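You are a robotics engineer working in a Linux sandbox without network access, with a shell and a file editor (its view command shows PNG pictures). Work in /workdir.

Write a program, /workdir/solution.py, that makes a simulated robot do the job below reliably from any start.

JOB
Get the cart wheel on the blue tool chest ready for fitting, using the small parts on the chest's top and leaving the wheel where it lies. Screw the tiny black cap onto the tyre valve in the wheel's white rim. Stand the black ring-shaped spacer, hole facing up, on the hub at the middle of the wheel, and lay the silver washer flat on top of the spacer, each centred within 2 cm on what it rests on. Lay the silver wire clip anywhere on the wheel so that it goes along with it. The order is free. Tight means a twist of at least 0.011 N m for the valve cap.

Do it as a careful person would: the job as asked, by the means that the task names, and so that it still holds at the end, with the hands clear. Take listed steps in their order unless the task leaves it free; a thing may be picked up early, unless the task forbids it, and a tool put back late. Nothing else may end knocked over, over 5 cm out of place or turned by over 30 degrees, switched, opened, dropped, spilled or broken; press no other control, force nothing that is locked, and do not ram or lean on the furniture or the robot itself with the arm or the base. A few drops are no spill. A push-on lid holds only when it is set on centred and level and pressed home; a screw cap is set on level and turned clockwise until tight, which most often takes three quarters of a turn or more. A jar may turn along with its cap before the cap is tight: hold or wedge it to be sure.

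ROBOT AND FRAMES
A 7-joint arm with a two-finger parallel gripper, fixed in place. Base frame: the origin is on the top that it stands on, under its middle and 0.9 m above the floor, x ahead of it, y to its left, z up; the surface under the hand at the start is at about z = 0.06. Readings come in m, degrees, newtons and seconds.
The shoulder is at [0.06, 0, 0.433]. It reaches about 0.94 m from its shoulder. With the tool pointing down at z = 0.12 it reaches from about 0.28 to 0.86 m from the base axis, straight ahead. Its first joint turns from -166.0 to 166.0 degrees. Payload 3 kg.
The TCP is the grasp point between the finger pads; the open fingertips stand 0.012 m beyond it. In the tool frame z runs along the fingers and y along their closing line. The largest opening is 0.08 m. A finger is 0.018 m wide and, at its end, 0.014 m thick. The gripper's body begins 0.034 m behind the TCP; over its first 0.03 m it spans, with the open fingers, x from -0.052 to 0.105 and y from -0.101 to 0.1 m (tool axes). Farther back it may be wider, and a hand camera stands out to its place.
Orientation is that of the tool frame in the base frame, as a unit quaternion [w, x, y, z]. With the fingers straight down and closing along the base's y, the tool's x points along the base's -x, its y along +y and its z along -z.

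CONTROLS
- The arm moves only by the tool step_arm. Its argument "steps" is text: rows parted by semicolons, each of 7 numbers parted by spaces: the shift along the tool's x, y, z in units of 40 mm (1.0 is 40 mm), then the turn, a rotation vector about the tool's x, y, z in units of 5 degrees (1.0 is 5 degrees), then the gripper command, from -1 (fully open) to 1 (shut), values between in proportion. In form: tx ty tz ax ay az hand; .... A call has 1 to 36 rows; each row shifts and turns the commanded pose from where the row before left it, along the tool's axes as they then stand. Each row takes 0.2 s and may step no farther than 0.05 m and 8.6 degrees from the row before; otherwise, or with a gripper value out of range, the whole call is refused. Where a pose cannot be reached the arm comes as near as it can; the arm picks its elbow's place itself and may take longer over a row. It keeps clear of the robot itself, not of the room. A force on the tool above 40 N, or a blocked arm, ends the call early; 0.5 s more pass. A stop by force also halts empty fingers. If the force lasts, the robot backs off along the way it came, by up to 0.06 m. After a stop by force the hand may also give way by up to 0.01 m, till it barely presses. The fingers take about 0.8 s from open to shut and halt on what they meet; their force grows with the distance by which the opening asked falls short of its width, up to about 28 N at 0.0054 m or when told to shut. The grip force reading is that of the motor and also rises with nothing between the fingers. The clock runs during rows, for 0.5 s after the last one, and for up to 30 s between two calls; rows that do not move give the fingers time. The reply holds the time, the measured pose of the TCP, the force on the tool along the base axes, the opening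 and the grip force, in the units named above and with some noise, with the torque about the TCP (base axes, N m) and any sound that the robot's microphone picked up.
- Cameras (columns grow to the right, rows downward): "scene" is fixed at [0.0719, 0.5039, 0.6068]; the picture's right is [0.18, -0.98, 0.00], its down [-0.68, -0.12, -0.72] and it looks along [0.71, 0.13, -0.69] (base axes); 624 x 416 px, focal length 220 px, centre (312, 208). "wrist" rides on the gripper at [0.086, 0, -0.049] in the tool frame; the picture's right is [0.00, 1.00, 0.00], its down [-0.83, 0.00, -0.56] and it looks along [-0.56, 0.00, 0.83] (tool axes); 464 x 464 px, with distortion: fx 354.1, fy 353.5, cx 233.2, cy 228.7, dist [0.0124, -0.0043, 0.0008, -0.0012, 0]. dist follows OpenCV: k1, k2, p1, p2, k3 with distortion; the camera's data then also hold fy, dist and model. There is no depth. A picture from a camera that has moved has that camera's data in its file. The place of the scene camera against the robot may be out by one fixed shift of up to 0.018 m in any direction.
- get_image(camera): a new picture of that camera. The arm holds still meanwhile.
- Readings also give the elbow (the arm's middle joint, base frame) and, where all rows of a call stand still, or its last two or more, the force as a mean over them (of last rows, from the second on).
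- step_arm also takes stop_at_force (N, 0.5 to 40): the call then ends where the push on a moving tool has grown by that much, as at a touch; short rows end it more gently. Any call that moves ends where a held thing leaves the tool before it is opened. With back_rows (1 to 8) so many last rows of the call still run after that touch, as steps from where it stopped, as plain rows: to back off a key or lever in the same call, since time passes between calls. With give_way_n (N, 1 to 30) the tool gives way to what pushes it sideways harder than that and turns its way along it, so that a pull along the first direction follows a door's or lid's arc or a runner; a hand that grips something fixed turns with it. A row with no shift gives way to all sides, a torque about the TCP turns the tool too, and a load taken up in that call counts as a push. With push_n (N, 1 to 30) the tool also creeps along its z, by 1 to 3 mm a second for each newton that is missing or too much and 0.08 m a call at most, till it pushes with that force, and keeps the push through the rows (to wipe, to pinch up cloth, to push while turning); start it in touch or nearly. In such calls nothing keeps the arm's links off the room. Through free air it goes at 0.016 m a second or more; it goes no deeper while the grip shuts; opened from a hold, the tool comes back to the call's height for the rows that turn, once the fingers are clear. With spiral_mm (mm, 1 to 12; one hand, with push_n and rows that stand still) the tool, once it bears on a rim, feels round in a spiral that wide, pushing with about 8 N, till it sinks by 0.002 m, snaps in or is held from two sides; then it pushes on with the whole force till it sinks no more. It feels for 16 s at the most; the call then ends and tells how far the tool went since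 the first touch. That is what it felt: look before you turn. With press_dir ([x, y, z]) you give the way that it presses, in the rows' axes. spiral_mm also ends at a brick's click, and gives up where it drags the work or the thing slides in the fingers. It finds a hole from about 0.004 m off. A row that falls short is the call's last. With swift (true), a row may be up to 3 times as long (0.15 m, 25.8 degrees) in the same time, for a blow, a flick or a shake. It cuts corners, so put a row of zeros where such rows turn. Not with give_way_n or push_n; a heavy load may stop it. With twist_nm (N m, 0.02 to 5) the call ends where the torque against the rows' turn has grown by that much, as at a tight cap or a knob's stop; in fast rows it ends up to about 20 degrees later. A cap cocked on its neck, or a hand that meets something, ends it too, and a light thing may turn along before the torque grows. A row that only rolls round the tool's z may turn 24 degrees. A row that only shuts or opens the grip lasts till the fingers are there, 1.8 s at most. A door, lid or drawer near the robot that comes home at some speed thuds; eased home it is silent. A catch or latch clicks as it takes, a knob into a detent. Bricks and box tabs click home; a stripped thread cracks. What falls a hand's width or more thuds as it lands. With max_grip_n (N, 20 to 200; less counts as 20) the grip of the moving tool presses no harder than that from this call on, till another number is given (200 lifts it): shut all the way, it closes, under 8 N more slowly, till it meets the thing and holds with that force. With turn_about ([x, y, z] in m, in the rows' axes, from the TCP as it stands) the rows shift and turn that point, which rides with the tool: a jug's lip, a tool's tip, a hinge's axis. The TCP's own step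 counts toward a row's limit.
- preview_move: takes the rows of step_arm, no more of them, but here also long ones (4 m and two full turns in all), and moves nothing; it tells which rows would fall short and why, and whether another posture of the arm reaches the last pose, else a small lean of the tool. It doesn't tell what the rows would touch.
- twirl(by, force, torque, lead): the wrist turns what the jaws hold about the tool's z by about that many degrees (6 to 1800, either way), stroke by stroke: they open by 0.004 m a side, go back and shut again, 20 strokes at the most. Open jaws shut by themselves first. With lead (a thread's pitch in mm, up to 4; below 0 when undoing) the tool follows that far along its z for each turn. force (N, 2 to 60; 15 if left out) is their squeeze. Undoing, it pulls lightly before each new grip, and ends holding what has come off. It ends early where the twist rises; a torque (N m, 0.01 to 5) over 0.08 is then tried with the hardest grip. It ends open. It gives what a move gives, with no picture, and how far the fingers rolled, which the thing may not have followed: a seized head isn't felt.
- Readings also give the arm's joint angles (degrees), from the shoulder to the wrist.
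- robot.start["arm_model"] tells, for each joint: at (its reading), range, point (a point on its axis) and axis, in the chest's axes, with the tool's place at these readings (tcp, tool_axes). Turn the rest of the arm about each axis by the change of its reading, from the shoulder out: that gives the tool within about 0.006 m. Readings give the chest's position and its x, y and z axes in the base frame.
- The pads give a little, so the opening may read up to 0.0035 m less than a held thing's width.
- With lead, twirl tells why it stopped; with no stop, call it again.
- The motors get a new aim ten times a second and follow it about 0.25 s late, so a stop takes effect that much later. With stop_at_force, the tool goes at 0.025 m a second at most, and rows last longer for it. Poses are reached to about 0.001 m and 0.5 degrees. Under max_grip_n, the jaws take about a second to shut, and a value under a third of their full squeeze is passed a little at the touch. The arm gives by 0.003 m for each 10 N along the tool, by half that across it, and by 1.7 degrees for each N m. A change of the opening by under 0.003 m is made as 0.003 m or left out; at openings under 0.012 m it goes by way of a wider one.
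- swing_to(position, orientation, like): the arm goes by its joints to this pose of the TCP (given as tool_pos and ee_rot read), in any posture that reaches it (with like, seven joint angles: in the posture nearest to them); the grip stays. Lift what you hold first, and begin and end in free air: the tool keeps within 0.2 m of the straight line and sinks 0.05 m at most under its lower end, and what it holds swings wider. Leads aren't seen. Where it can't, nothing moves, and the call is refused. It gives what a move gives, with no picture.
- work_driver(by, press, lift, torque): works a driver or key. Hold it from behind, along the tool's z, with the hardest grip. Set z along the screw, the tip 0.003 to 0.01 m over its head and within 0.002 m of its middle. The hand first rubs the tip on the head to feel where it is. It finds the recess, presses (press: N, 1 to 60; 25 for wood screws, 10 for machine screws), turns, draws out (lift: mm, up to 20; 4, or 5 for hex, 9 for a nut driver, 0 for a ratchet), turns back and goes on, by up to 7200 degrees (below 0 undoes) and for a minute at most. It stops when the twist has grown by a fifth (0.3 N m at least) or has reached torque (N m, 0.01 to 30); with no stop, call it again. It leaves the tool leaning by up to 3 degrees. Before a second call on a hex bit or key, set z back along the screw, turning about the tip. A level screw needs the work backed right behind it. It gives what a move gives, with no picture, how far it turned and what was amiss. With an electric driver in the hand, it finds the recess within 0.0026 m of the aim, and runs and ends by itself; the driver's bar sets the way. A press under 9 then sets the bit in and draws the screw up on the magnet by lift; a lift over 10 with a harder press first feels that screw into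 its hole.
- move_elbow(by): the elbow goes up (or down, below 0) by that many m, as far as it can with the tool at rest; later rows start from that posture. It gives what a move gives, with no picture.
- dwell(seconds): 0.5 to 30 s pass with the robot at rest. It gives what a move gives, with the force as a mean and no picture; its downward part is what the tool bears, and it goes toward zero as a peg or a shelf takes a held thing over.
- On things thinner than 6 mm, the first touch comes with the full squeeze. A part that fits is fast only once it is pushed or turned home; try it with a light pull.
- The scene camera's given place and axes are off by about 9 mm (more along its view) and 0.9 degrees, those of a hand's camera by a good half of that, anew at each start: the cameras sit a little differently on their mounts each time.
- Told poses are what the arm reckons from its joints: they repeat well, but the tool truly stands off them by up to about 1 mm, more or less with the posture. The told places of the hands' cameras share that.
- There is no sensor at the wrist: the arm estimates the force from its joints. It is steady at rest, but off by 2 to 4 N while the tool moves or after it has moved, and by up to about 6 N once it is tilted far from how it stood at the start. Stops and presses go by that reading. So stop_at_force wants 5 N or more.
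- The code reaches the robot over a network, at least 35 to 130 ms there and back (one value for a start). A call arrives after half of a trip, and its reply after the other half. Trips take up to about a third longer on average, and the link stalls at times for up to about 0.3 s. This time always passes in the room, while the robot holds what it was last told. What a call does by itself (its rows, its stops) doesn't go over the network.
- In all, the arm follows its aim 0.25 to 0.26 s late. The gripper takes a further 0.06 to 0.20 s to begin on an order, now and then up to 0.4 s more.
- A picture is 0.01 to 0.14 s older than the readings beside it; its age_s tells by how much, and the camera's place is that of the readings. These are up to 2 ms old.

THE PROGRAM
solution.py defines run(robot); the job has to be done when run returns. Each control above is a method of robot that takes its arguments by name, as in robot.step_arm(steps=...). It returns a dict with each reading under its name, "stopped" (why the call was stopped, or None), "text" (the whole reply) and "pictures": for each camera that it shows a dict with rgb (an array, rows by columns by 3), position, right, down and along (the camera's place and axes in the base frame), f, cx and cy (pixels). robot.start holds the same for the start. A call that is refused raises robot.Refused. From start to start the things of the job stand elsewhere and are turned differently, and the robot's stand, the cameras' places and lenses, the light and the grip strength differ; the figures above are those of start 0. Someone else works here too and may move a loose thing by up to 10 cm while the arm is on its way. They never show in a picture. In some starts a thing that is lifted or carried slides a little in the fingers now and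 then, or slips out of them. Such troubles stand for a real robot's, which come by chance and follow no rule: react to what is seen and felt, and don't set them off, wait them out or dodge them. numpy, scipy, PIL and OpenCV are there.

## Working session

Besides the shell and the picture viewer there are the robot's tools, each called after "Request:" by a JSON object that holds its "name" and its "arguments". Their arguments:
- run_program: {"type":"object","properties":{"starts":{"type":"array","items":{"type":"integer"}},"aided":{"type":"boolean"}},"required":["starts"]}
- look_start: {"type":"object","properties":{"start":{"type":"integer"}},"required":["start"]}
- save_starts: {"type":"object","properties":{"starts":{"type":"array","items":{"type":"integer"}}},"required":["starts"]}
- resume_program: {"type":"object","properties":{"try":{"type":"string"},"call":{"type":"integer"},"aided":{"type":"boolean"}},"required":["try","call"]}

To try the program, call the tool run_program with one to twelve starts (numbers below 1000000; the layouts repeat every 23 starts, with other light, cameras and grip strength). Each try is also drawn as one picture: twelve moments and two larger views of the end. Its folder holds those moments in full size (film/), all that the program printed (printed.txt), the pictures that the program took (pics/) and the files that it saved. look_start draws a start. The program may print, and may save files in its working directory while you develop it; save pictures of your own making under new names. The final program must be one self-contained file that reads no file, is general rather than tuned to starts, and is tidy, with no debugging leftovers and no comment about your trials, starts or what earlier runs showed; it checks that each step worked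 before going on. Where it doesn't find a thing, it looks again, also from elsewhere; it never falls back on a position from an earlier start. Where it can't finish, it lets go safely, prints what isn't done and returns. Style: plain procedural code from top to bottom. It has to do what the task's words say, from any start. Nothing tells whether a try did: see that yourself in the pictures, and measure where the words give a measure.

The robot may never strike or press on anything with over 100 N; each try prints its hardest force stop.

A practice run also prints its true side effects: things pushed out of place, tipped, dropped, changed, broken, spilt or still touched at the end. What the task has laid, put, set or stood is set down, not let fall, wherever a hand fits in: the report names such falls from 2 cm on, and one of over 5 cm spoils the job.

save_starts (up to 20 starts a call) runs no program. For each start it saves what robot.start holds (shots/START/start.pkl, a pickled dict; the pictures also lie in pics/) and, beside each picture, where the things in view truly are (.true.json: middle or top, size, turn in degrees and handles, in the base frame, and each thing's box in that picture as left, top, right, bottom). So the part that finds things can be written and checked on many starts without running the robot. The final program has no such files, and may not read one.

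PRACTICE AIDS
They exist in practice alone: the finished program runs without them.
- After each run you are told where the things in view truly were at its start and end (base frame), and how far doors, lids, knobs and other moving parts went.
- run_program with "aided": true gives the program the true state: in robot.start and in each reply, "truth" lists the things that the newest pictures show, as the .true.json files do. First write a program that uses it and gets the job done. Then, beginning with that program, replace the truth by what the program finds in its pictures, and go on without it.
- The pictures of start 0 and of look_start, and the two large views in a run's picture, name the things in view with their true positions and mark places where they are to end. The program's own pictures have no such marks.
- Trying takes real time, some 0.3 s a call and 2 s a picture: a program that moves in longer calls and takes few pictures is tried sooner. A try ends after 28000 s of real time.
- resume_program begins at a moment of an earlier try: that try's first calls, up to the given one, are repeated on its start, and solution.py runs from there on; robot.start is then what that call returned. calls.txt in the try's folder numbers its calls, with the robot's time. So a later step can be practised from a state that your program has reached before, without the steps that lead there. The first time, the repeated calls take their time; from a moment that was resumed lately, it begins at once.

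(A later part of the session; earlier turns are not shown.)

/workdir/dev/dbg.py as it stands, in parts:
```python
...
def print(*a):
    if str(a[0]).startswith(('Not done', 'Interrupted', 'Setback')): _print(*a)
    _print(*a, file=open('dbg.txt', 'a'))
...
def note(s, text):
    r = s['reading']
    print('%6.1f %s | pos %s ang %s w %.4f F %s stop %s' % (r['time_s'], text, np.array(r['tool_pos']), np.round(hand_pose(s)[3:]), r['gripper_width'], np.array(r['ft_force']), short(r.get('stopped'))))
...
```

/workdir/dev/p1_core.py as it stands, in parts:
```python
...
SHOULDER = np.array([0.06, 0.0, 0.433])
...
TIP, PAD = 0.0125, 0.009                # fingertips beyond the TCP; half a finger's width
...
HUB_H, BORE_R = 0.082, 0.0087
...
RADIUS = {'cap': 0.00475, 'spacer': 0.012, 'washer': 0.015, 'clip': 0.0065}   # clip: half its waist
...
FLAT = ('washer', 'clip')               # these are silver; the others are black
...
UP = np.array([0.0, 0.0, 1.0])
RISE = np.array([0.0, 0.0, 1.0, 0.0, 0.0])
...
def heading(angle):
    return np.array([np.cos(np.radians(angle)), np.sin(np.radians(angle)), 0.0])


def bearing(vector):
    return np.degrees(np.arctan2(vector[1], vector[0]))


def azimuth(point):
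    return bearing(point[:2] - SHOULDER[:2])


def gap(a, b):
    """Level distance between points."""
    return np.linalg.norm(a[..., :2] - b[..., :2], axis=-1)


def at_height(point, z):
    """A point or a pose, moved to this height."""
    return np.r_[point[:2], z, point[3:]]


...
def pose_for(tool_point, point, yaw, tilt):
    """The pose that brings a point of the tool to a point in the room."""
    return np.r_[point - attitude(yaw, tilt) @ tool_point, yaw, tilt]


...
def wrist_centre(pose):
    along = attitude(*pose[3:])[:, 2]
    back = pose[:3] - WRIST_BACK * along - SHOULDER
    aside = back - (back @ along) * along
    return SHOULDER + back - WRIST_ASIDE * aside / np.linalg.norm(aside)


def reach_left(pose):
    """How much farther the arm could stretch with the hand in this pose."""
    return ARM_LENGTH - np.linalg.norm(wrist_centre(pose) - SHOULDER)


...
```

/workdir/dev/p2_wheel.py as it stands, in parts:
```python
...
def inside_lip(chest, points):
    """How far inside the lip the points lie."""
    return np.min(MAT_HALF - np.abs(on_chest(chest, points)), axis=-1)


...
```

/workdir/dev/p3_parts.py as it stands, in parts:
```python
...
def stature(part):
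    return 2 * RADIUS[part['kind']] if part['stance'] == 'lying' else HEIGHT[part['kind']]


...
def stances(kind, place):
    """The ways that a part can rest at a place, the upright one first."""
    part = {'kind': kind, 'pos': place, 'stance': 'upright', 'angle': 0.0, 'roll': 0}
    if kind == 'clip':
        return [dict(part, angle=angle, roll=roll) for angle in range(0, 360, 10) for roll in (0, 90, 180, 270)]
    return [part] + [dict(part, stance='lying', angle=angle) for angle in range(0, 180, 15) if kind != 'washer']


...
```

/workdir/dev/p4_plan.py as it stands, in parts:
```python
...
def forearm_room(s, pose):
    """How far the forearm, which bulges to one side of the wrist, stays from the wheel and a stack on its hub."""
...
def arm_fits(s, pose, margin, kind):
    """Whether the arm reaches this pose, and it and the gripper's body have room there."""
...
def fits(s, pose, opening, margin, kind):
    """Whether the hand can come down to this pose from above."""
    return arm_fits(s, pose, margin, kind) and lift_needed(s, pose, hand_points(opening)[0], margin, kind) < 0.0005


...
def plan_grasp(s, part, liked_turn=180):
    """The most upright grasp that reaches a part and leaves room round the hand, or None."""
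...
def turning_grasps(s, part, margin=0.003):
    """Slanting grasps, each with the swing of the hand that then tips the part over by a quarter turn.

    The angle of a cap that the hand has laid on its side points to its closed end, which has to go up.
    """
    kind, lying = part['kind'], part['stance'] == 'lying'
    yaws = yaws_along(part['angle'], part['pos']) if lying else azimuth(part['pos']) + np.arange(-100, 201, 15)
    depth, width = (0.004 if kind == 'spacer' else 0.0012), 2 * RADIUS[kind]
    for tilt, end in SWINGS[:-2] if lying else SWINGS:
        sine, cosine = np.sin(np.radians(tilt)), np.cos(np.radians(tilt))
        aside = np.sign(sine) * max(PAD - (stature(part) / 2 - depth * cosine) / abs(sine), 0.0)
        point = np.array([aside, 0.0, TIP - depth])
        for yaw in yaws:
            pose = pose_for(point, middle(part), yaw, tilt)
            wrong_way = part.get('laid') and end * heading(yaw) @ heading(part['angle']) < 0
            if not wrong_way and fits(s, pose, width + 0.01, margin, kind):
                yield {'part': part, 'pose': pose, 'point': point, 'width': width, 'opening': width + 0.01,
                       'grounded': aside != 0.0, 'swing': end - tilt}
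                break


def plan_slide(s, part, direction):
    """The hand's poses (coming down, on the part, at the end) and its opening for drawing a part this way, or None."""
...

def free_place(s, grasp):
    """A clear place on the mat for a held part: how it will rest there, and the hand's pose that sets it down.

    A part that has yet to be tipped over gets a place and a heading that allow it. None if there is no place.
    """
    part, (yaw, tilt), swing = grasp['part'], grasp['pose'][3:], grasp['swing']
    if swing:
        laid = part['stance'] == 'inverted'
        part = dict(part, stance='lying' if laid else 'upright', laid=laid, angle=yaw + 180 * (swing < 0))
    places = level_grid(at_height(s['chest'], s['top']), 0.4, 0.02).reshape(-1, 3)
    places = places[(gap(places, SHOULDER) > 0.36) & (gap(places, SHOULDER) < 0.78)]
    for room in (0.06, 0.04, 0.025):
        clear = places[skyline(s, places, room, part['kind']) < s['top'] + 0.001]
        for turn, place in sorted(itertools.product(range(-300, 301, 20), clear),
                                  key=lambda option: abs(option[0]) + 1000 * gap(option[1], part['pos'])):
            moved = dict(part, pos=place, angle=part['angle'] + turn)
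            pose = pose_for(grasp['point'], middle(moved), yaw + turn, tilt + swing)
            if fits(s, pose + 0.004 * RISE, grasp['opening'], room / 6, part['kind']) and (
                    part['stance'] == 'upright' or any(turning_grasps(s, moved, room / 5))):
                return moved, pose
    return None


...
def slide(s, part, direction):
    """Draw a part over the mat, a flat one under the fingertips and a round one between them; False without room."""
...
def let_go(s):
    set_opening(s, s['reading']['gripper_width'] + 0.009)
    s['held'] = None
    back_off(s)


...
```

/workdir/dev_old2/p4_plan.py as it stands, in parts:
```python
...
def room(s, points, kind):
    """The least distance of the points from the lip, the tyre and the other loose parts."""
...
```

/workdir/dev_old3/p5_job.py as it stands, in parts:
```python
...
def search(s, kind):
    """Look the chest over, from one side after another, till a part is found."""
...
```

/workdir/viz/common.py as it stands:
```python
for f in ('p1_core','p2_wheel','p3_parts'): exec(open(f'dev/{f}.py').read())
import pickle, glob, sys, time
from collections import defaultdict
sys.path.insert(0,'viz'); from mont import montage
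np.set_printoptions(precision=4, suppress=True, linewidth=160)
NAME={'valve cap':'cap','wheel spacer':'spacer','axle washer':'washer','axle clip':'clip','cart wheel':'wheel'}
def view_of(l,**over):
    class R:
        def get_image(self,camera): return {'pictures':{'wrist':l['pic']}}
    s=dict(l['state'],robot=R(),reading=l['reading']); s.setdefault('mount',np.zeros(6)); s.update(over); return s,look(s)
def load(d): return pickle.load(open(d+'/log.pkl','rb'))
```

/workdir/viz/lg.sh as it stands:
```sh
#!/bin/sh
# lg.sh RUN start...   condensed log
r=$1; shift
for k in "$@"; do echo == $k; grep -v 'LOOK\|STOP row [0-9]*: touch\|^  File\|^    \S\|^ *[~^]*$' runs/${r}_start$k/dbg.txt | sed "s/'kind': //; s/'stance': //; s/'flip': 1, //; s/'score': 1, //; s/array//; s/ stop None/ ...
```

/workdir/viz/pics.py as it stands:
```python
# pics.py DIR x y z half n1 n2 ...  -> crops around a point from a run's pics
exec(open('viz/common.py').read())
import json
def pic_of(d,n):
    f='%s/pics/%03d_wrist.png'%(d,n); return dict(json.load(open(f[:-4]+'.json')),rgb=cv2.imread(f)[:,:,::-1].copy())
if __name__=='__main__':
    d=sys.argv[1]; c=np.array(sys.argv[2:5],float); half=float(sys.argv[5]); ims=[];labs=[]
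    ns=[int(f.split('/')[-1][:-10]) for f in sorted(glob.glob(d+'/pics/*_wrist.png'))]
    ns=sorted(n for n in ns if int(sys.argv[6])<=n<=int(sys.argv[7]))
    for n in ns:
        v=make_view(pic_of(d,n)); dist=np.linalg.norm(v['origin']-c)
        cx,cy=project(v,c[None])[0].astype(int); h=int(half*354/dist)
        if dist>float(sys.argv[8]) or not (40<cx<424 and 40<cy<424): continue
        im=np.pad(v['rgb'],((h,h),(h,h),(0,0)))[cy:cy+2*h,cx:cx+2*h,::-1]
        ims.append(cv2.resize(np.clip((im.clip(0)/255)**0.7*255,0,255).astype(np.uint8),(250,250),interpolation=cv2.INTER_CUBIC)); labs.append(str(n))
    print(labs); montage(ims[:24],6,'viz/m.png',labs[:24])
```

View /workdir/runs/045_start336/film.png

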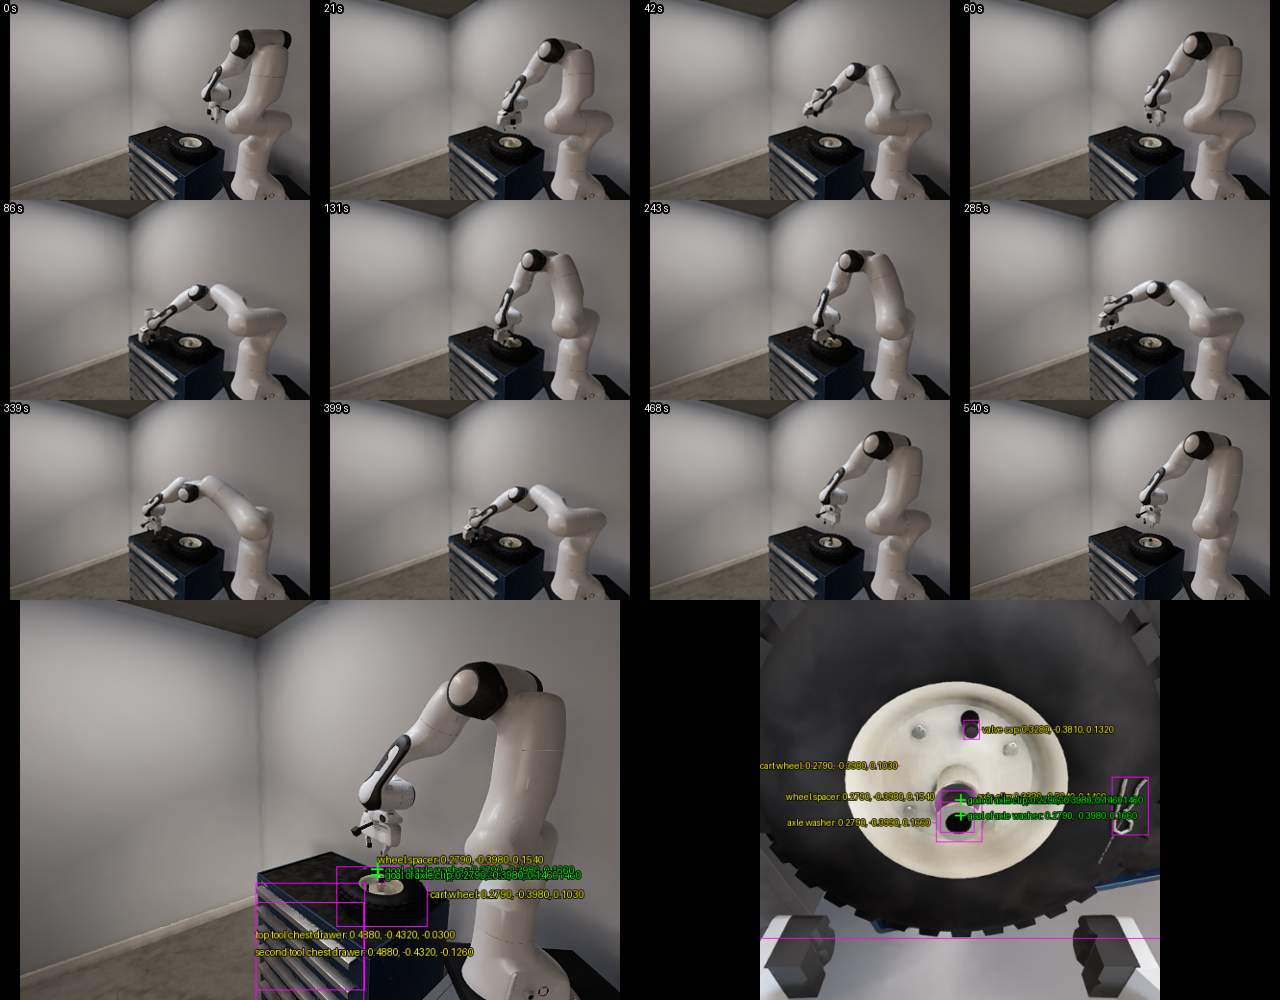

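```bash
cd /workdir && cat > viz/slips.py <<'E'
import glob,re
for f in sorted(glob.glob('runs/*/dbg.txt')):
    L=open(f).read().splitlines()
    for i,l in enumerate(L):
        if 'FAILED spacer' in l and ('left the tool' in l):
            g=[x for x in L[:i] if 'gripped' in x][-1:]
            seen=[re.search(r'spacer\[[^]]*\]/\d+/-?\d+',x).group(0) for x in L[i:] if x.startswith('SEEN') and 'spacer[' in x]
            p=lambda x: re.search(r'pos (\[[^]]*\]) ang (\[[^]]*\])',x).groups()
            print(f[5:-8], 'from',p(g[0]) if g else '', 'at',p(l)[0], '->', seen[:1], '...', seen[-1:])
E
python viz/slips.py | cut -c1-220; grep -l 'Setback with the spacer: a move' runs/0{34,40,41,45}*/printed.txt
```

```text
016_start30 from ('[0.5377 0.5503 0.0804]', '[229.   0.]') at [0.5268 0.2961 0.2342] -> [] ... []
018_start30 from ('[0.5378 0.5508 0.0749]', '[229.  -0.]') at [0.5297 0.459  0.1653] -> [] ... []
024_start64 from ('[0.7823 0.004  0.0738]', '[180.   0.]') at [ 0.6879 -0.0017  0.1292] -> ['spacer[761   2  11]/0/-148'] ... ['spacer[447 -15  94]/0/-150']
032_start132 from ('[ 0.6878 -0.0487  0.0749]', '[175.  -0.]') at [ 0.6106 -0.0737  0.1629] -> ['spacer[673 -93  11]/90/30'] ... ['spacer[ 449 -128   94]/0/25']
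035_start207 from ('[0.5887 0.5641 0.0751]', '[227.   0.]') at [0.5549 0.4696 0.1464] -> ['spacer[594 508  11]/90/39'] ... ['spacer[484 278  94]/180/-3']
035_start207 from ('[0.5707 0.5567 0.075 ]', '[227.   0.]') at [0.5481 0.4823 0.1361] -> ['spacer[573 548  11]/180/-3'] ... ['spacer[484 278  94]/180/-3']
039_start260 from ('[0.4509 0.5194 0.0749]', '[253.   2.]') at [0.4752 0.4283 0.1679] -> ['spacer[493 521  11]/90/118'] ... ['spacer[513 289  94]/180/137']
runs/041_start315/printed.txt
runs/041_start318/printed.txt
runs/045_start336/printed.txt
runs/045_start338/printed.txt
runs/045_start342/printed.txt
```

```bash
cd /workdir && cut -c1-100 runs/045_start336/calls.txt | sed -n 72,135p | tr '\n' ';' ; python viz/pics.py runs/045_start336 0.52 -0.49 0.07 0.10 85 135 0.35
```

```text
72 270.8 s get_image;73 274.8 s step_arm;74 274.8 s get_image;75 282.8 s step_arm;76 285.1 s step_arm;77 285.2 s get_image;78 286.2 s step_arm;79 290.9 s step_arm;80 292.3 s step_arm;81 293.5 s step_arm;82 295.1 s step_arm;83 296.1 s step_arm;84 297.2 s step_arm;85 298.4 s step_arm;86 300.2 s swing_to;87 302.0 s step_arm;88 302.0 s get_image;89 306.0 s step_arm;90 306.0 s get_image;91 310.0 s step_arm;92 310.1 s get_image;93 314.0 s step_arm;94 314.1 s get_image;95 322.0 s step_arm;96 324.2 s step_arm;97 324.2 s get_image;98 325.9 s step_arm;99 325.9 s get_image;100 330.4 s step_arm;101 330.4 s get_image;102 334.8 s step_arm;103 334.9 s get_image;104 339.3 s step_arm;105 339.4 s get_image;106 346.7 s step_arm;107 351.2 s step_arm;108 352.6 s step_arm;109 353.8 s step_arm;110 357.9 s step_arm;111 359.0 s step_arm;112 360.4 s step_arm;113 361.4 s step_arm;114 362.6 s step_arm;115 366.9 s step_arm;116 366.9 s get_image;117 368.4 s step_arm;118 368.5 s get_image;119 372.9 s step_arm;120 372.9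 s get_image;121 377.3 s step_arm;122 377.4 s get_image;123 381.8 s step_arm;124 381.9 s get_image;125 392.7 s step_arm;126 394.5 s step_arm;127 399.2 s step_arm;128 400.6 s step_arm;129 401.3 s step_arm;130 404.3 s step_arm;131 404.4 s get_image;132 406.5 s step_arm;133 408.0 s step_arm;134 409.1 s step_arm;135 410.3 s step_arm;['98', '120', '122', '124', '126', '129']
```

```bash
cd /workdir && for x in "032 132" "035 207" "039 260"; do W=170 sh viz/lg.sh $x | grep -A16 -m1 'FAILED spacer' | grep -v 'wheel check\|^review\|Setback\|^feel'; echo; done
```

```text
 570.6 FAILED spacer it is not in the fingers | pos [ 0.4474 -0.1271  0.163 ] ang [176.  -0.] w 0.0337
SEEN 60 review t=580 spacer[688 -48  11]/0/31 cap[ 489 -158   72]/0/-6
SEEN 65 examine t=608 spacer[688 -48  11]/0/31 washer[ 726 -154    1]/0/65
SEEN 67 examine t=616 spacer[688 -48  11]/0/31 washer[ 726 -154    1]/0/65
examined [686. -46.   0.] [('clip', 0.1), ('spacer', 0.63), ('washer', 0.11)] spacer upright [688.4 -49.2  11.3] -7.0
 641.7 gripped | pos [ 0.6878 -0.0487  0.0749] ang [175.  -0.] w 0.0237
  644.4 step_arm STOP row 4: the held thing left the tool {}
 644.4 FAILED spacer a move was stopped in row 4: the held thing left the tool | pos [ 0.6106 -0.0737  0.1629] ang [175.  -0.] w 0.0000 stop row 4: the held thing left th
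SEEN 69 review t=651 spacer[673 -93  11]/90/30 cap[ 489 -158   72]/0/-6
SEEN 74 examine t=678 spacer[673 -93  11]/90/30 washer[ 726 -154    1]/0/65 clip[ 736 -213    1]/90/90
SEEN 75 examine t=683 spacer[673 -93  11]/90/30 washer[ 726 -154    1]/0/65 clip[ 736 -213    1]/90/90
examined [ 678. -100.    0.] [('clip', 0.13), ('spacer', 0.4), ('washer', 0.12)] spacer lying [673.4 -93.7  12.3] 118
shift spacer [  0.6746  -0.093    0.075   28.     -18.    ] 0 [0.0005 0.     0.003 ] 0.022 -> [  0.6796  -0.0696   0.075   48.     -18.    ]

 282.2 FAILED spacer a move was stopped in row 5: the held thing left the tool | pos [0.5549 0.4696 0.1464] ang [227.  -0.] w 0.0000 stop row 5: the held thing left the t
SEEN 22 review t=289 spacer[594 508  11]/90/39 washer[647 538   1]/0/131 clip[742 441   1]/90/135 cap[433 273  72]/0/89
SEEN 27 examine t=314 spacer[594 508  11]/90/39 washer[647 538   1]/0/131 clip[742 441   1]/90/135 cap[433 273  72]/0/89
examined [587. 512.   0.] [('washer', 0.16), ('spacer', 0.48), ('clip', 0.13)] spacer lying [593.8 509.   13.2] 128
shift spacer [  0.5899   0.514    0.0789 128.     -48.    ] 76 [-0.      0.      0.0085] 0.024 -> [  0.5725   0.5546   0.0797 128.      28.    ]
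 342.2 gripped | pos [0.5894 0.5129 0.0791] ang [128. -48.] w 0.0220
 349.6 touch 0.0035 | pos [0.5727 0.5538 0.0832] ang [128.  28.] w 0.0217 stop row 4: touch
SEEN 32 examine t=358
SEEN 35 examine t=372
examined [569. 553.   0.] [('washer', 0.11), ('spacer', 0.68), ('clip', 0.1)] spacer upright [570.5 556.3  12.2] -7.0
 390.3 gripped | pos [0.5707 0.5567 0.075 ] ang [227.   0.] w 0.0232
  393.0 step_arm STOP row 4: the held thing left the tool {}
 393.0 FAILED spacer a move was stopped in row 4: the held thing left the tool | pos [0.5481 0.4823 0.1361] ang [227.  -0.] w 0.0000 stop row 4: the held thing left the t

 258.1 FAILED spacer a move was stopped in row 6: the held thing left the tool | pos [0.4752 0.4283 0.1679] ang [241.   2.] w 0.0000 stop row 6: the held thing left the t
SEEN 25 review t=265 spacer[493 521  11]/90/118 washer[671 576   1]/0/37 clip[707 405   1]/90/135 cap[549 326  72]/0/149
SEEN 30 examine t=290 spacer[493 521  11]/90/118 washer[671 576   1]/0/37 clip[707 405   1]/90/135 cap[549 326  72]/0/149
SEEN 31 examine t=294 spacer[493 521  11]/90/118 washer[671 576   1]/0/37 clip[707 405   1]/90/135 cap[549 326  72]/0/149
examined [502. 528.   0.] [('washer', 0.13), ('spacer', 0.43), ('clip', 0.11)] spacer lying [493.1 521.9  12.3] 30
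shift spacer [  0.4924   0.523    0.0748 120.     -16.    ] 0 [0.0005 0.     0.0027] 0.022 -> [  0.5169   0.5817   0.0748 120.     -16.    ]
 322.3 gripped | pos [0.4912 0.5236 0.0745] ang [120. -16.] w 0.0222
 326.3 touch 0.0067 | pos [0.5161 0.5821 0.0815] ang [120. -16.] w 0.0216 stop row 3: touch
SEEN 35 examine t=335 spacer[518 579  11]/90/120 washer[671 576   1]/0/37 clip[707 405   1]/90/135 cap[549 326  72]/0/149
examined [518. 583.   0.] [('washer', 0.09), ('spacer', 0.38), ('clip', 0.09)] spacer lying [518.1 579.1  12.3] 30
shift spacer [ 0.5144  0.577   0.0797 30.     30.    ] -78 [0.     0.     0.0085] 0.024 -> [  0.5135   0.5455   0.077  130.     -48.    ]
```

View /workdir/viz/m.png

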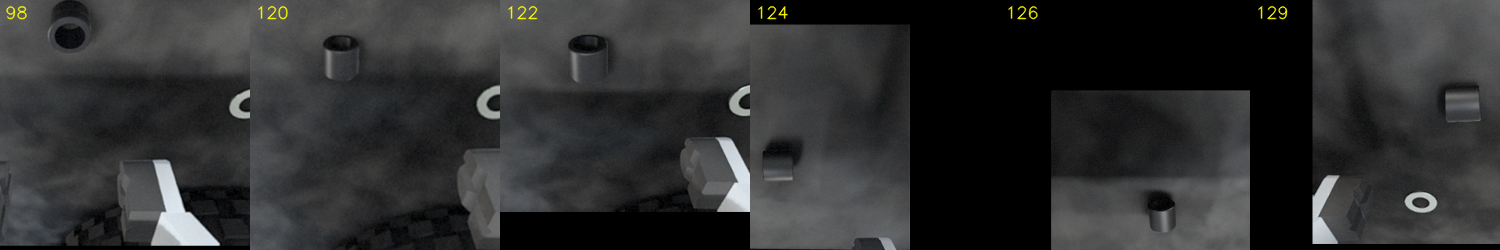

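```bash
cd /workdir
cat > viz/reach.py <<'E'
import json,glob,numpy as np
rng=np.random.default_rng(0)
import re
P={}
for k in range(23):
    for f in glob.glob('shots/%d/pics/*.true.json'%k):
        for t in json.load(open(f))['things']:
            P.setdefault(t['name'],{})[k]=np.array(t['centre'])
for n in ('valve cap','wheel spacer','axle washer','axle clip'):
    d=np.array([np.hypot(p[0]-.06,p[1]) for p in P[n].values()])
    print(n,len(d),np.sort(d).round(3))
    a=rng.uniform(0,2*np.pi,(len(d),4000)); r=rng.uniform(.05,.1,a.shape)
    e=np.hypot(d[:,None]+r*np.cos(a),r*np.sin(a))
    print('   beyond', {x:round(float((e>x).mean()),3) for x in (.86,.87,.885,.9,.91,.92)})
E
python viz/reach.py; grep -h 'Setback' runs/0{34,40,41,45}*/printed.txt | sed 's/row [0-9]*/row/' | sort | uniq -c; cat viz/common.py; sed -n 1,40p viz/tp.py
```

```text
valve cap 10 [0.651 0.651 0.651 0.656 0.668 0.712 0.722 0.722 0.722 0.73 ]
   beyond {0.86: 0.0, 0.87: 0.0, 0.885: 0.0, 0.9: 0.0, 0.91: 0.0, 0.92: 0.0}
wheel spacer 23 [0.655 0.664 0.676 0.722 0.728 0.73  0.735 0.749 0.75  0.755 0.758 0.762
 0.766 0.773 0.78  0.783 0.789 0.791 0.799 0.8   0.831 0.848 0.854]
   beyond {0.86: 0.091, 0.87: 0.069, 0.885: 0.044, 0.9: 0.028, 0.91: 0.019, 0.92: 0.011}
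axle washer 20 [0.649 0.67  0.698 0.707 0.732 0.74  0.742 0.751 0.752 0.752 0.753 0.755
 0.793 0.796 0.806 0.812 0.812 0.815 0.84  0.854]
   beyond {0.86: 0.113, 0.87: 0.088, 0.885: 0.053, 0.9: 0.028, 0.91: 0.017, 0.92: 0.01}
axle clip 20 [0.677 0.695 0.709 0.709 0.709 0.74  0.754 0.754 0.754 0.763 0.763 0.763
 0.763 0.763 0.763 0.763 0.763 0.772 0.812 0.812]
   beyond {0.86: 0.03, 0.87: 0.019, 0.885: 0.01, 0.9: 0.003, 0.91: 0.0, 0.92: 0.0}
      1 Setback with the cap: it did not screw down.
      5 Setback with the clip: a move was stopped in row: the held thing left the tool.
     12 Setback with the clip: it is not in the fingers.
      5 Setback with the spacer: a move was stopped in row: the held thing left the tool.
      7 Setback with the spacer: it is not in the fingers.
      5 Setback with the washer: a move was stopped in row: the held thing left the tool.
      3 Setback with the washer: it is not in the fingers.
      3 Setback with the washer: there is no room to grip it.
for f in ('p1_core','p2_wheel','p3_parts'): exec(open(f'dev/{f}.py').read())
import pickle, glob, sys, time
from collections import defaultdict
sys.path.insert(0,'viz'); from mont import montage
np.set_printoptions(precision=4, suppress=True, linewidth=160)
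NAME={'valve cap':'cap','wheel spacer':'spacer','axle washer':'washer','axle clip':'clip','cart wheel':'wheel'}
def view_of(l,**over):
    class R:
        def get_image(self,camera): return {'pictures':{'wrist':l['pic']}}
    s=dict(l['state'],robot=R(),reading=l['reading']); s.setdefault('mount',np.zeros(6)); s.update(over); return s,look(s)
def load(d): return pickle.load(open(d+'/log.pkl','rb'))
exec(open('viz/common.py').read()); exec(open('dev/p4_plan.py').read())
import os
if not os.path.exists('viz/states.pkl'):
    S={}
    for d in sorted(glob.glob('runs/01[3468]_*')+glob.glob('runs/020_*')):
        if not os.path.exists(d+'/log.pkl'): continue
        L=[l['state'] for l in load(d) if 'chest' in l['state'] and len(l['state'].get('parts',{}))==4]
        if L: S[int(d.split('start')[1])%23]=L[0]
    pickle.dump(S,open('viz/states.pkl','wb'))
S=pickle.load(open('viz/states.pkl','rb')); print(sorted(S))
rng=np.random.default_rng(int(sys.argv[2])); stats=defaultdict(list)
for k,s0 in list(S.items())[int(sys.argv[3])::2]:
  for rep in range(int(sys.argv[1])):
    for kind,stance in (('cap','lying'),('cap','inverted'),('spacer','lying')):
      for where in ('mat','tyre','dish'):
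        s=dict(s0,parts=dict(s0['parts']),capped=kind!='cap',blocked=[]); p0=s['parts'].pop(kind)['pos']
        if kind=='spacer': s['parts'].pop('cap')
        while True:
            side=bearing(p0-s['wheel'])+rng.normal(0,20)
            r=rng.uniform(.2,gap(p0,s['wheel'])+.03) if where=='mat' else rng.uniform(.168,.185) if where=='tyre' else min(rng.uniform(.017+RADIUS[kind],.09-RADIUS[kind]),.075-RADIUS[kind])
            pos=s['wheel']+r*heading(side if where!='dish' else rng.uniform(0,360))+.047*UP*(where=='dish')
            if skyline(s,pos[None],RADIUS[kind]*(where!='tyre'),kind)[0]<pos[2]+.001 and inside_lip(s['chest'],pos)>RADIUS[kind]: break
        part=dict(kind=kind,pos=pos,stance=stance,angle=rng.uniform(0,360),flip=1); hist=''; t=time.time()
        for n in range(6):
            if part['stance']=='upright': hist+='U' if plan_grasp(s,part) else 'x'; break
            for g in itertools.chain(turning_grasps(s,part),[0]):
                g=g or plan_grasp(s,part); pl=g and free_place(s,g)
                if pl: break
                if g: hist+='!'
            if not pl: hist+='X'; break
            hist+='t' if g['swing'] else 'm' if g['width']<=2*RADIUS[kind]+1e-6 else 'w'; part=pl[0]
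        stats[kind,stance,where].append(hist)
        if 'U' not in hist or '!' in hist: print(k,kind,stance,where,'r %.3f'%r,'d %.2f'%gap(pos,SHOULDER),hist,'%.0fs'%(time.time()-t))
import collections
for k,v in stats.items(): print(k,dict(collections.Counter(v)))
```

```bash
cd /workdir && cat > viz/far.py <<'E'
exec(open('viz/common.py').read()); exec(open('dev/p4_plan.py').read())
s=dict(wheel=np.array([.474,.318,.06]),top=.06,chest=np.array([.567,.452,45.]),parts={},blocked=[],capped=True,valve_angle=0)
az=42.9
for h in (.002,.018):
  for opening in (0.0,0.08):
    best=[]
    for turn in range(-110,206,5):
        for tilt in list(range(-54,-19,3))+list(range(20,40,3)):
            for side in (-1,1):
                pt=np.array([np.sign(tilt)*PAD,side*(opening/2+.007),TIP])
                def pose(d): return pose_for(pt,at_height(SHOULDER+d*heading(az),.06+h),az+turn,tilt)
                lo,hi=.7,1.
                for _ in range(12):
                    m=(lo+hi)/2
                    if reach_left(pose(m))>.003: lo=m
                    else: hi=m
                p=pose(lo)
                if arm_fits(s,p,.002,'washer'): best.append((round(lo,4),turn,tilt,side,round(forearm_room(s,p),3),round(wrist_centre(p)[2]-.06,3)))
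    print(h,opening,*sorted(best,reverse=True)[:8],sep='\n   ')
E
python viz/far.py; grep -n 'def plan_slide' -A18 dev/p4_plan.py; grep -n 'def slide' -A20 dev/p4_plan.py dev/p5_job.py; cat dev/x8.py; cat dev/x9.py; cat dev/mkstate.py
```

```text
0.002
   0.0
   (0.8603, 25, 32, -1, np.float64(0.003), np.float64(0.156))
   (0.8602, 190, -30, 1, np.float64(0.003), np.float64(0.154))
   (0.8602, 185, -30, 1, np.float64(0.002), np.float64(0.153))
   (0.8602, 170, -30, -1, np.float64(0.003), np.float64(0.154))
   (0.8597, 195, -30, 1, np.float64(0.004), np.float64(0.156))
   (0.8597, 180, -30, 1, np.float64(0.003), np.float64(0.153))
   (0.8597, 165, -30, -1, np.float64(0.006), np.float64(0.156))
   (0.8589, 175, -30, 1, np.float64(0.004), np.float64(0.153))
0.002
   0.08
   (0.8789, 35, 32, -1, np.float64(0.011), np.float64(0.161))
   (0.8786, 205, -33, 1, np.float64(0.003), np.float64(0.151))
   (0.8785, 30, 32, -1, np.float64(0.008), np.float64(0.158))
   (0.8784, 40, 32, -1, np.float64(0.014), np.float64(0.165))
   (0.8784, -40, 32, 1, np.float64(0.003), np.float64(0.165))
   (0.8783, 135, -33, -1, np.float64(0.003), np.float64(0.167))
   (0.8772, 25, 32, -1, np.float64(0.005), np.float64(0.154))
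   (0.877, 45, 32, -1, np.float64(0.017), np.float64(0.169))
0.018
   0.0
   (0.8734, 195, -36, 1, np.float64(0.002), np.float64(0.154))
   (0.8732, 25, 38, -1, np.float64(0.003), np.float64(0.156))
   (0.8726, 10, 35, -1, np.float64(0.003), np.float64(0.154))
   (0.8726, 5, 35, -1, np.float64(0.002), np.float64(0.153))
   (0.8726, -10, 35, 1, np.float64(0.004), np.float64(0.154))
   (0.8724, 200, -36, 1, np.float64(0.005), np.float64(0.157))
   (0.8722, 0, 35, -1, np.float64(0.002), np.float64(0.152))
   (0.8721, 15, 35, -1, np.float64(0.005), np.float64(0.157))
0.018
   0.08
   (0.8915, 35, 38, -1, np.float64(0.012), np.float64(0.163))
   (0.8913, 205, -39, 1, np.float64(0.002), np.float64(0.151))
   (0.8913, 30, 38, -1, np.float64(0.008), np.float64(0.158))
   (0.8906, 40, 38, -1, np.float64(0.016), np.float64(0.168))
   (0.8902, 25, 38, -1, np.float64(0.005), np.float64(0.154))
   (0.8891, 145, -36, -1, np.float64(0.003), np.float64(0.168))
   (0.8886, 45, 38, -1, np.float64(0.02), np.float64(0.173))
   (0.8886, -45, 38, 1, np.float64(0.004), np.float64(0.173))
125:def plan_slide(s, part, direction):
126-    """The hand's poses (coming down, on the part, at the end) and its opening for drawing a part this way, or None."""
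127-    kind, along = part['kind'], heading(direction)
128-    centres, radius = outline(part)
129-    front = np.max((centres - part['pos']) @ along) + radius
130-    offsets = np.maximum(front - np.array([0.018, 0.011, 0.004]), 0.0) if kind in FLAT else (0.006, 0.009, 0.011)
131-    opening = 0.0 if kind in FLAT else 2 * radius + 0.01
132-    for offset, length, slant in itertools.product(offsets, (0.08, 0.05, 0.025), (*range(24, 46, 3), 18, 12)):
133-        spot = part['pos'] + offset * along + stature(part) * (kind in FLAT) * UP
134-        spot += max(TYRE_R + 0.005 - gap(spot, s['wheel']), 0.0) * along
135-        for yaw in yaws_along(direction, spot):
136-            tilt = -slant * np.sign(heading(yaw) @ along)
137-            pose = pose_for(np.array([np.sign(tilt) * PAD, 0.0, TIP]), spot, yaw, tilt)
138-            way = pose + np.linspace(0.015, length, 5)[:, None] * np.r_[along, 0.0, 0.0]
139-            if arm_fits(s, pose, 0.002, kind) and all(fits(s, step, opening + 0.004, 0.002, kind) for step in way):
140-                return (way[0], pose, way[-1]), opening
141-    return None
142-
143-
dev/p4_plan.py:227:def slide(s, part, direction):
dev/p4_plan.py-228-    """Draw a part over the mat, a flat one under the fingertips and a round one between them; False without room."""
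dev/p4_plan.py-229-    plan = plan_slide(s, part, direction)
dev/p4_plan.py-230-    if not plan:
dev/p4_plan.py-231-        return False
dev/p4_plan.py-232-    (start, pose, end), s['opening'] = plan
dev/p4_plan.py-233-    print('slide', part['kind'], pose, end - pose, gap(part['pos'], s['wheel']))  # DEBUG
dev/p4_plan.py-234-    part.update(seen=None, pos=part['pos'] + (end - pose)[:3])
dev/p4_plan.py-235-    # The fingers come down short of the part, which may lie under the tyre's bulge.
dev/p4_plan.py-236-    come_down(s, start, 0.003)
dev/p4_plan.py-237-    move(s, pose + 0.003 * RISE, step=0.003, stop_at_force=6)
dev/p4_plan.py-238-    pose = feel_ground(s, at_height(hand_pose(s), pose[2])) + (-0.001 if part['kind'] in FLAT else 0.001) * RISE
dev/p4_plan.py-239-    move(s, pose)
dev/p4_plan.py-240-    set_opening(s, 0.0, max_grip_n=20)
dev/p4_plan.py-241-    move(s, at_height(end, pose[2]), step=0.006)
dev/p4_plan.py-242-    note(s, 'drawn')  # DEBUG
dev/p4_plan.py-243-    let_go(s)
dev/p4_plan.py-244-    return True
dev/p4_plan.py-245-
dev/p4_plan.py-246-
dev/p4_plan.py-247-def carry(s, pose):

def _run(robot):
    s = dict(STATE, robot=robot, reading=robot.start, aim=None, trouble={}, before=None, blocked=[])
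    do_steps(s)
    print('done', s['done'], s['trouble'])


# fault injection: the fingers open part way along the first carry of each part to the wheel
INJECT = dict(cap=0.9, spacer=0.7, washer=1.0, clip=1.0)
DROP = []
_carry, _send_rows = carry, send_rows
def carry(s, pose):
    global rng
    if 'rng' not in globals(): rng = np.random.default_rng(int(abs(s['mount'][0]) * 1e7))
    if sys._getframe(1).f_code.co_name == 'bring_to_wheel' and rng.random() < INJECT.pop(s['held']['part']['kind'], 0):
        fs = np.linspace(0, 1, 100); rs = gap(np.linspace(hand_pose(s), pose, 100), s['wheel'])
        DROP.append(max(0.12, fs[np.argmax(rs < rng.uniform(0.15, 0.21))]))
    _carry(s, pose)
def send_rows(s, rows, **options):
    if not DROP: return _send_rows(s, rows, **options)
    k = int(DROP.pop() * len(rows)) - 1
    print('INJECT at row', k, 'of', len(rows))
    s['opening'] = s['held']['width'] + 0.01
    steps = '; '.join(' '.join('%.5f' % v for v in [*row, 1.0 if i < k else 1.0 - s['opening'] / 0.04]) for i, row in enumerate(rows))
    return command(s, 'step_arm', steps=steps, **options)
import pickle,sys,numpy as np
L=pickle.load(open(sys.argv[1]+'/log.pkl','rb'))
st=L[int(sys.argv[2])]['state']
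print('\n\nSTATE = pickle.loads(bytes.fromhex(%r))'%pickle.dumps(st).hex())
```

```bash
cd /workdir && cat > viz/moves.py <<'E'
import glob,re,numpy as np
seen=set()
for f in sorted(glob.glob('runs/*/dbg.txt')):
    L=open(f).read().splitlines(); last={}; touched=set(); k=f.split('start')[1].split('/')[0]
    if any('INJECT' in l for l in L): continue
    for l in L:
        if 'left the tool' in l and 'FAILED' in l: touched.add(l.split('FAILED ')[1].split()[0])
        if l.startswith('slide') or l.startswith('shift'): touched.add(l.split()[1])
        if l.startswith('SEEN'):
            for n,p in re.findall(r'(\w+)\[([^]]*)\]/',l):
                p=np.array(p.split(),float)
                if p[2]>20: touched.add(n)
                if n in last and n not in touched and np.linalg.norm(p-last[n])>30 and (k,n) not in seen:
                    seen.add((k,n)); print(f[5:-8],n,'moved %.0f'%np.linalg.norm(p-last[n]),'d %.0f -> %.0f'%(np.hypot(last[n][0]-60,last[n][1]),np.hypot(p[0]-60,p[1])))
                last[n]=p
print(len({f.split('start')[1] for f in glob.glob('runs/0[2-4]*/dbg.txt')}))
E
python viz/moves.py
```

```text
023_start30 spacer moved 68 d 728 -> 769
023_start49 washer moved 51 d 752 -> 803
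023_start50 spacer moved 59 d 750 -> 697
025_start59 washer moved 60 d 568 -> 622
026_start106 spacer moved 100 d 766 -> 859
026_start88 washer moved 71 d 812 -> 872
026_start93 spacer moved 85 d 783 -> 742
035_start206 washer moved 73 d 806 -> 734
039_start253 spacer moved 82 d 773 -> 721
039_start256 washer moved 87 d 752 -> 836
039_start260 spacer moved 91 d 728 -> 650
044_start323 spacer moved 85 d 783 -> 708
044_start325 washer moved 74 d 752 -> 678
044_start330 spacer moved 74 d 755 -> 807
044_start331 spacer moved 86 d 762 -> 776
96
```

```bash
cd /workdir && mkdir -p dev_old7 && cp dev/p*.py dev_old7/ && grep -n "laid" dev/p*.py && grep -n "slide" dev/p*.py && sed -n '/^def locate/,/^def shift/p' dev/p*.py && sed -n '/^def draw_clear/,/^def take/p' dev/p*.py
```

```text
dev/p1_core.py:9:The clip may be turned about its length (roll), and the hand may have laid the cap on its side (laid).
dev/p4_plan.py:107:    The angle of a cap that the hand has laid on its side points to its closed end, which has to go up.
dev/p4_plan.py:118:            wrong_way = part.get('laid') and end * heading(yaw) @ heading(part['angle']) < 0
dev/p4_plan.py:151:        laid = part['stance'] == 'inverted'
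dev/p4_plan.py:152:        part = dict(part, stance='lying' if laid else 'upright', laid=laid, angle=yaw + 180 * (swing < 0))
dev/p5_job.py:60:    if last and last.get('laid') and part['stance'] == 'lying' and gap(part['pos'], last['pos']) < 0.03:
dev/p5_job.py:61:        part.update(laid=True, angle=part['angle'] + 180 * (heading(part['angle']) @ heading(last['angle']) < 0))
dev/p5_job.py:267:            raise Failed('it is not seen where it was laid')
dev/p4_plan.py:125:def plan_slide(s, part, direction):
dev/p4_plan.py:227:def slide(s, part, direction):
dev/p4_plan.py:229:    plan = plan_slide(s, part, direction)
dev/p4_plan.py:233:    print('slide', part['kind'], pose, end - pose, gap(part['pos'], s['wheel']))  # DEBUG
dev/p5_job.py:94:        return slide(s, part, outward)
dev/p5_job.py:95:    return part['kind'] in FLAT and gap(part['pos'], SHOULDER) > 0.835 and slide(s, part, azimuth(part['pos']) + 180)
def locate(s, kind):
    """A part as it is known, searched for if it has not been seen since it was last handled."""
    if kind in s['parts'] and s['parts'][kind]['seen']:
        return s['parts'][kind]
    last, sights = s['parts'].pop(kind, None), []
    for place in likely_places(s, kind, last):
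        if all(gap(place, part['pos']) > 0.01 for part in sights):
            sights.append(examine(s, kind, place))
            if sights[-1]['score'] > 0.3:
                s['parts'][sights[-1]['kind']] = sights[-1]
                if kind in s['parts']:
                    break
    sights = [part for part in sights if part['kind'] == kind and part['score'] > 0.17]
    if not sights:
        raise Lost('it was not found')
    part = s['parts'][kind] = max(sights, key=lambda sight: sight['score'])
    if last and last.get('laid') and part['stance'] == 'lying' and gap(part['pos'], last['pos']) < 0.03:
        part.update(laid=True, angle=part['angle'] + 180 * (heading(part['angle']) @ heading(last['angle']) < 0))
    return part


def shift(s, part):
def draw_clear(s, part):
    """Slide a part out of a place where the hand would have to be steep or askew to grip it; False if it stays."""
    outward = bearing(part['pos'] - s['wheel'])
    broadside = abs(heading(part['angle'] - outward)[1]) * (part['kind'] == 'clip')
    if gap(part['pos'], s['wheel']) < TYRE_R + 0.025 + 0.075 * broadside:
        return slide(s, part, outward)
    return part['kind'] in FLAT and gap(part['pos'], SHOULDER) > 0.835 and slide(s, part, azimuth(part['pos']) + 180)


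def take(s, kind):
```

```bash
cd /workdir && python - <<'E'
def sub(f,a,b):
    t=open(f).read(); assert t.count(a)==1,(f,a); open(f,'w').write(t.replace(a,b))
sub('dev/p1_core.py',"The clip may be turned about its length (roll), and the hand may have laid the cap on its side (laid).",
 "The clip may be turned about its length (roll). The angle of a part on its side points to its top end.")
sub('dev/p4_plan.py','''by a quarter turn.

    The angle of a cap that the hand has laid on its side points to its closed end, which has to go up.
    """''','''by a quarter turn."""''')
sub('dev/p4_plan.py',"wrong_way = part.get('laid') and end","wrong_way = lying and end")
sub('dev/p4_plan.py','''        laid = part['stance'] == 'inverted'
        part = dict(part, stance='lying' if laid else 'upright', laid=laid, angle=yaw + 180 * (swing < 0))''',
'''        part = dict(part, stance='lying' if part['stance'] == 'inverted' else 'upright', angle=yaw + 180 * (swing < 0))''')
sub('dev/p5_job.py','''    if last and last.get('laid') and part['stance'] == 'lying' and gap(part['pos'], last['pos']) < 0.03:
        part.update(laid=True, angle=part['angle'] + 180 * (heading(part['angle']) @ heading(last['angle']) < 0))
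''','''    if last and part['stance'] == 'lying':
        # Its ends look alike, but a part that has fallen over mostly lies with its top the way it went.
        top_end = heading(last['angle']) if last['stance'] == 'lying' else part['pos'] - last['pos']
        part['angle'] += 180 * (heading(part['angle']) @ top_end < 0)
''')
sub('dev/p4_plan.py','''def free_place(s, grasp):''','''def plan_rake(s, part):
    """The same for drawing a part in from the end of the arm's reach, under the outer one of the open fingers."""
    kind, away = part['kind'], azimuth(part['pos'])
    for short, length, slant, turn in itertools.product(np.linspace(0.0, RADIUS[kind] + 0.001, 6), (0.05, 0.02),
                                                        range(24, 40), (140, 205, 35, -35, 130, 45, -45)):
        ahead, aside, _ = np.sign(heading(turn))
        spot = part['pos'] - short * heading(away) + stature(part) * UP
        pose = pose_for(np.array([ahead * PAD, -aside * 0.047, TIP]), spot, away + turn, ahead * slant)
        way = pose - np.linspace(0.0, length, 5)[:, None] * np.r_[heading(away), 0.0, 0.0]
        if all(fits(s, step, 0.08, 0.002, kind) for step in way):
            return (way[1], pose, way[-1]), 0.08
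    return None


def free_place(s, grasp):''')
sub('dev/p4_plan.py','''def slide(s, part, direction):
    """Draw a part over the mat, a flat one under the fingertips and a round one between them; False without room."""
    plan = plan_slide(s, part, direction)
    if not plan:
        return False
    (start, pose, end), s['opening'] = plan
''','''def slide(s, part, poses, opening):
    """Draw a part over the mat, under the fingertips or between them."""
    (start, pose, end), s['opening'] = poses, opening
    between = 0.0 < opening < 0.08
''')
sub('dev/p4_plan.py',"(-0.001 if part['kind'] in FLAT else 0.001) * RISE","(0.001 if between else -0.001) * RISE")
sub('dev/p4_plan.py','''    note(s, 'drawn')  # DEBUG
    let_go(s)
    return True
''','''    note(s, 'drawn')  # DEBUG
    let_go(s)
''')
sub('dev/p5_job.py','''    outward = bearing(part['pos'] - s['wheel'])
    broadside''','''    outward, flat, plan = bearing(part['pos'] - s['wheel']), part['kind'] in FLAT, None
    broadside''')
sub('dev/p5_job.py','''        return slide(s, part, outward)
    return part['kind'] in FLAT and gap(part['pos'], SHOULDER) > 0.835 and slide(s, part, azimuth(part['pos']) + 180)
''','''        plan = plan_slide(s, part, outward)
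    elif gap(part['pos'], SHOULDER) > 0.835 and (flat or not plan_grasp(s, part)):
        plan = (flat and plan_slide(s, part, azimuth(part['pos']) + 180)) or plan_rake(s, part)
    if plan:
        slide(s, part, *plan)
    return bool(plan)
''')
E
cat > viz/far2.py <<'E'
exec(open('viz/common.py').read()); exec(open('dev/p4_plan.py').read())
S=pickle.load(open('viz/states.pkl','rb'))
for k,s0 in list(S.items())[:12]:
  line='%2d wheel d %.2f'%(k,gap(s0['wheel'],SHOULDER))
  for kind in ('washer','spacer'):
    s=dict(s0,parts=dict(s0['parts']),capped=True,blocked=[]); p0=s['parts'].pop(kind)['pos']; s['parts']={}
    if kind=='washer': s['parts']['spacer']=dict(stances('spacer',s['wheel']+HUB_H*UP)[0])
    res=''
    for d in np.arange(.86,.92,.005):
        part=stances(kind,at_height(SHOULDER+d*heading(azimuth(p0)),s['top']))[0]
        t=time.time()
        res+='-' if inside_lip(s['chest'],part['pos'])<RADIUS[kind] else 'S' if kind=='washer' and plan_slide(s,part,azimuth(p0)+180) else 'r' if plan_rake(s,part) else '.'
    line+='  %s d0 %.2f %s %.1fs'%(kind,gap(p0,SHOULDER),res,time.time()-t)
  print(line,flush=True)
E
python viz/far2.py
```

```text
 2 wheel d 0.52  washer d0 0.85 SSrrrrr...... 0.1s  spacer d0 0.85 rrrrrrrrrr... 0.1s
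 4 wheel d 0.45  washer d0 0.75 SSS---------- 0.0s  spacer d0 0.75 rrrrrrrrrr.-- 0.0s
 5 wheel d 0.50  washer d0 0.82 SSrrrrrr..... 0.1s  spacer d0 0.73 rrrrrrrrrr... 0.1s
 7 wheel d 0.54  washer d0 0.84 SSrrrrrr..... 0.1s  spacer d0 0.73 rrrrrrrrrr... 0.1s
10 wheel d 0.47  washer d0 0.75 S------------ 0.0s  spacer d0 0.78 ------------- 0.0s
11 wheel d 0.45  washer d0 0.79 SSSSrrrrr.... 0.1s  spacer d0 0.79 rrrrrrrrrr... 0.1s
 8 wheel d 0.44  washer d0 0.75 SSSSrrrrr.... 0.1s  spacer d0 0.75 rrrrrrrrrr... 0.1s
12 wheel d 0.52  washer d0 0.81 SSrrrrrr..... 0.1s  spacer d0 0.83 rrrrrrrrrr... 0.1s
14 wheel d 0.45  washer d0 0.71 SSSSrrrrr.... 0.1s  spacer d0 0.77 rrrrrrrrrr... 0.1s
20 wheel d 0.46  washer d0 0.67 SSSSrrr------ 0.0s  spacer d0 0.75 rrrrr-------- 0.0s
22 wheel d 0.52  washer d0 0.81 SSrrrrrr..... 0.1s  spacer d0 0.85 rrrrrrrrrr... 0.1s
 1 wheel d 0.43  washer d0 0.79 S------------ 0.0s  spacer d0 0.78 ------------- 0.0s
```

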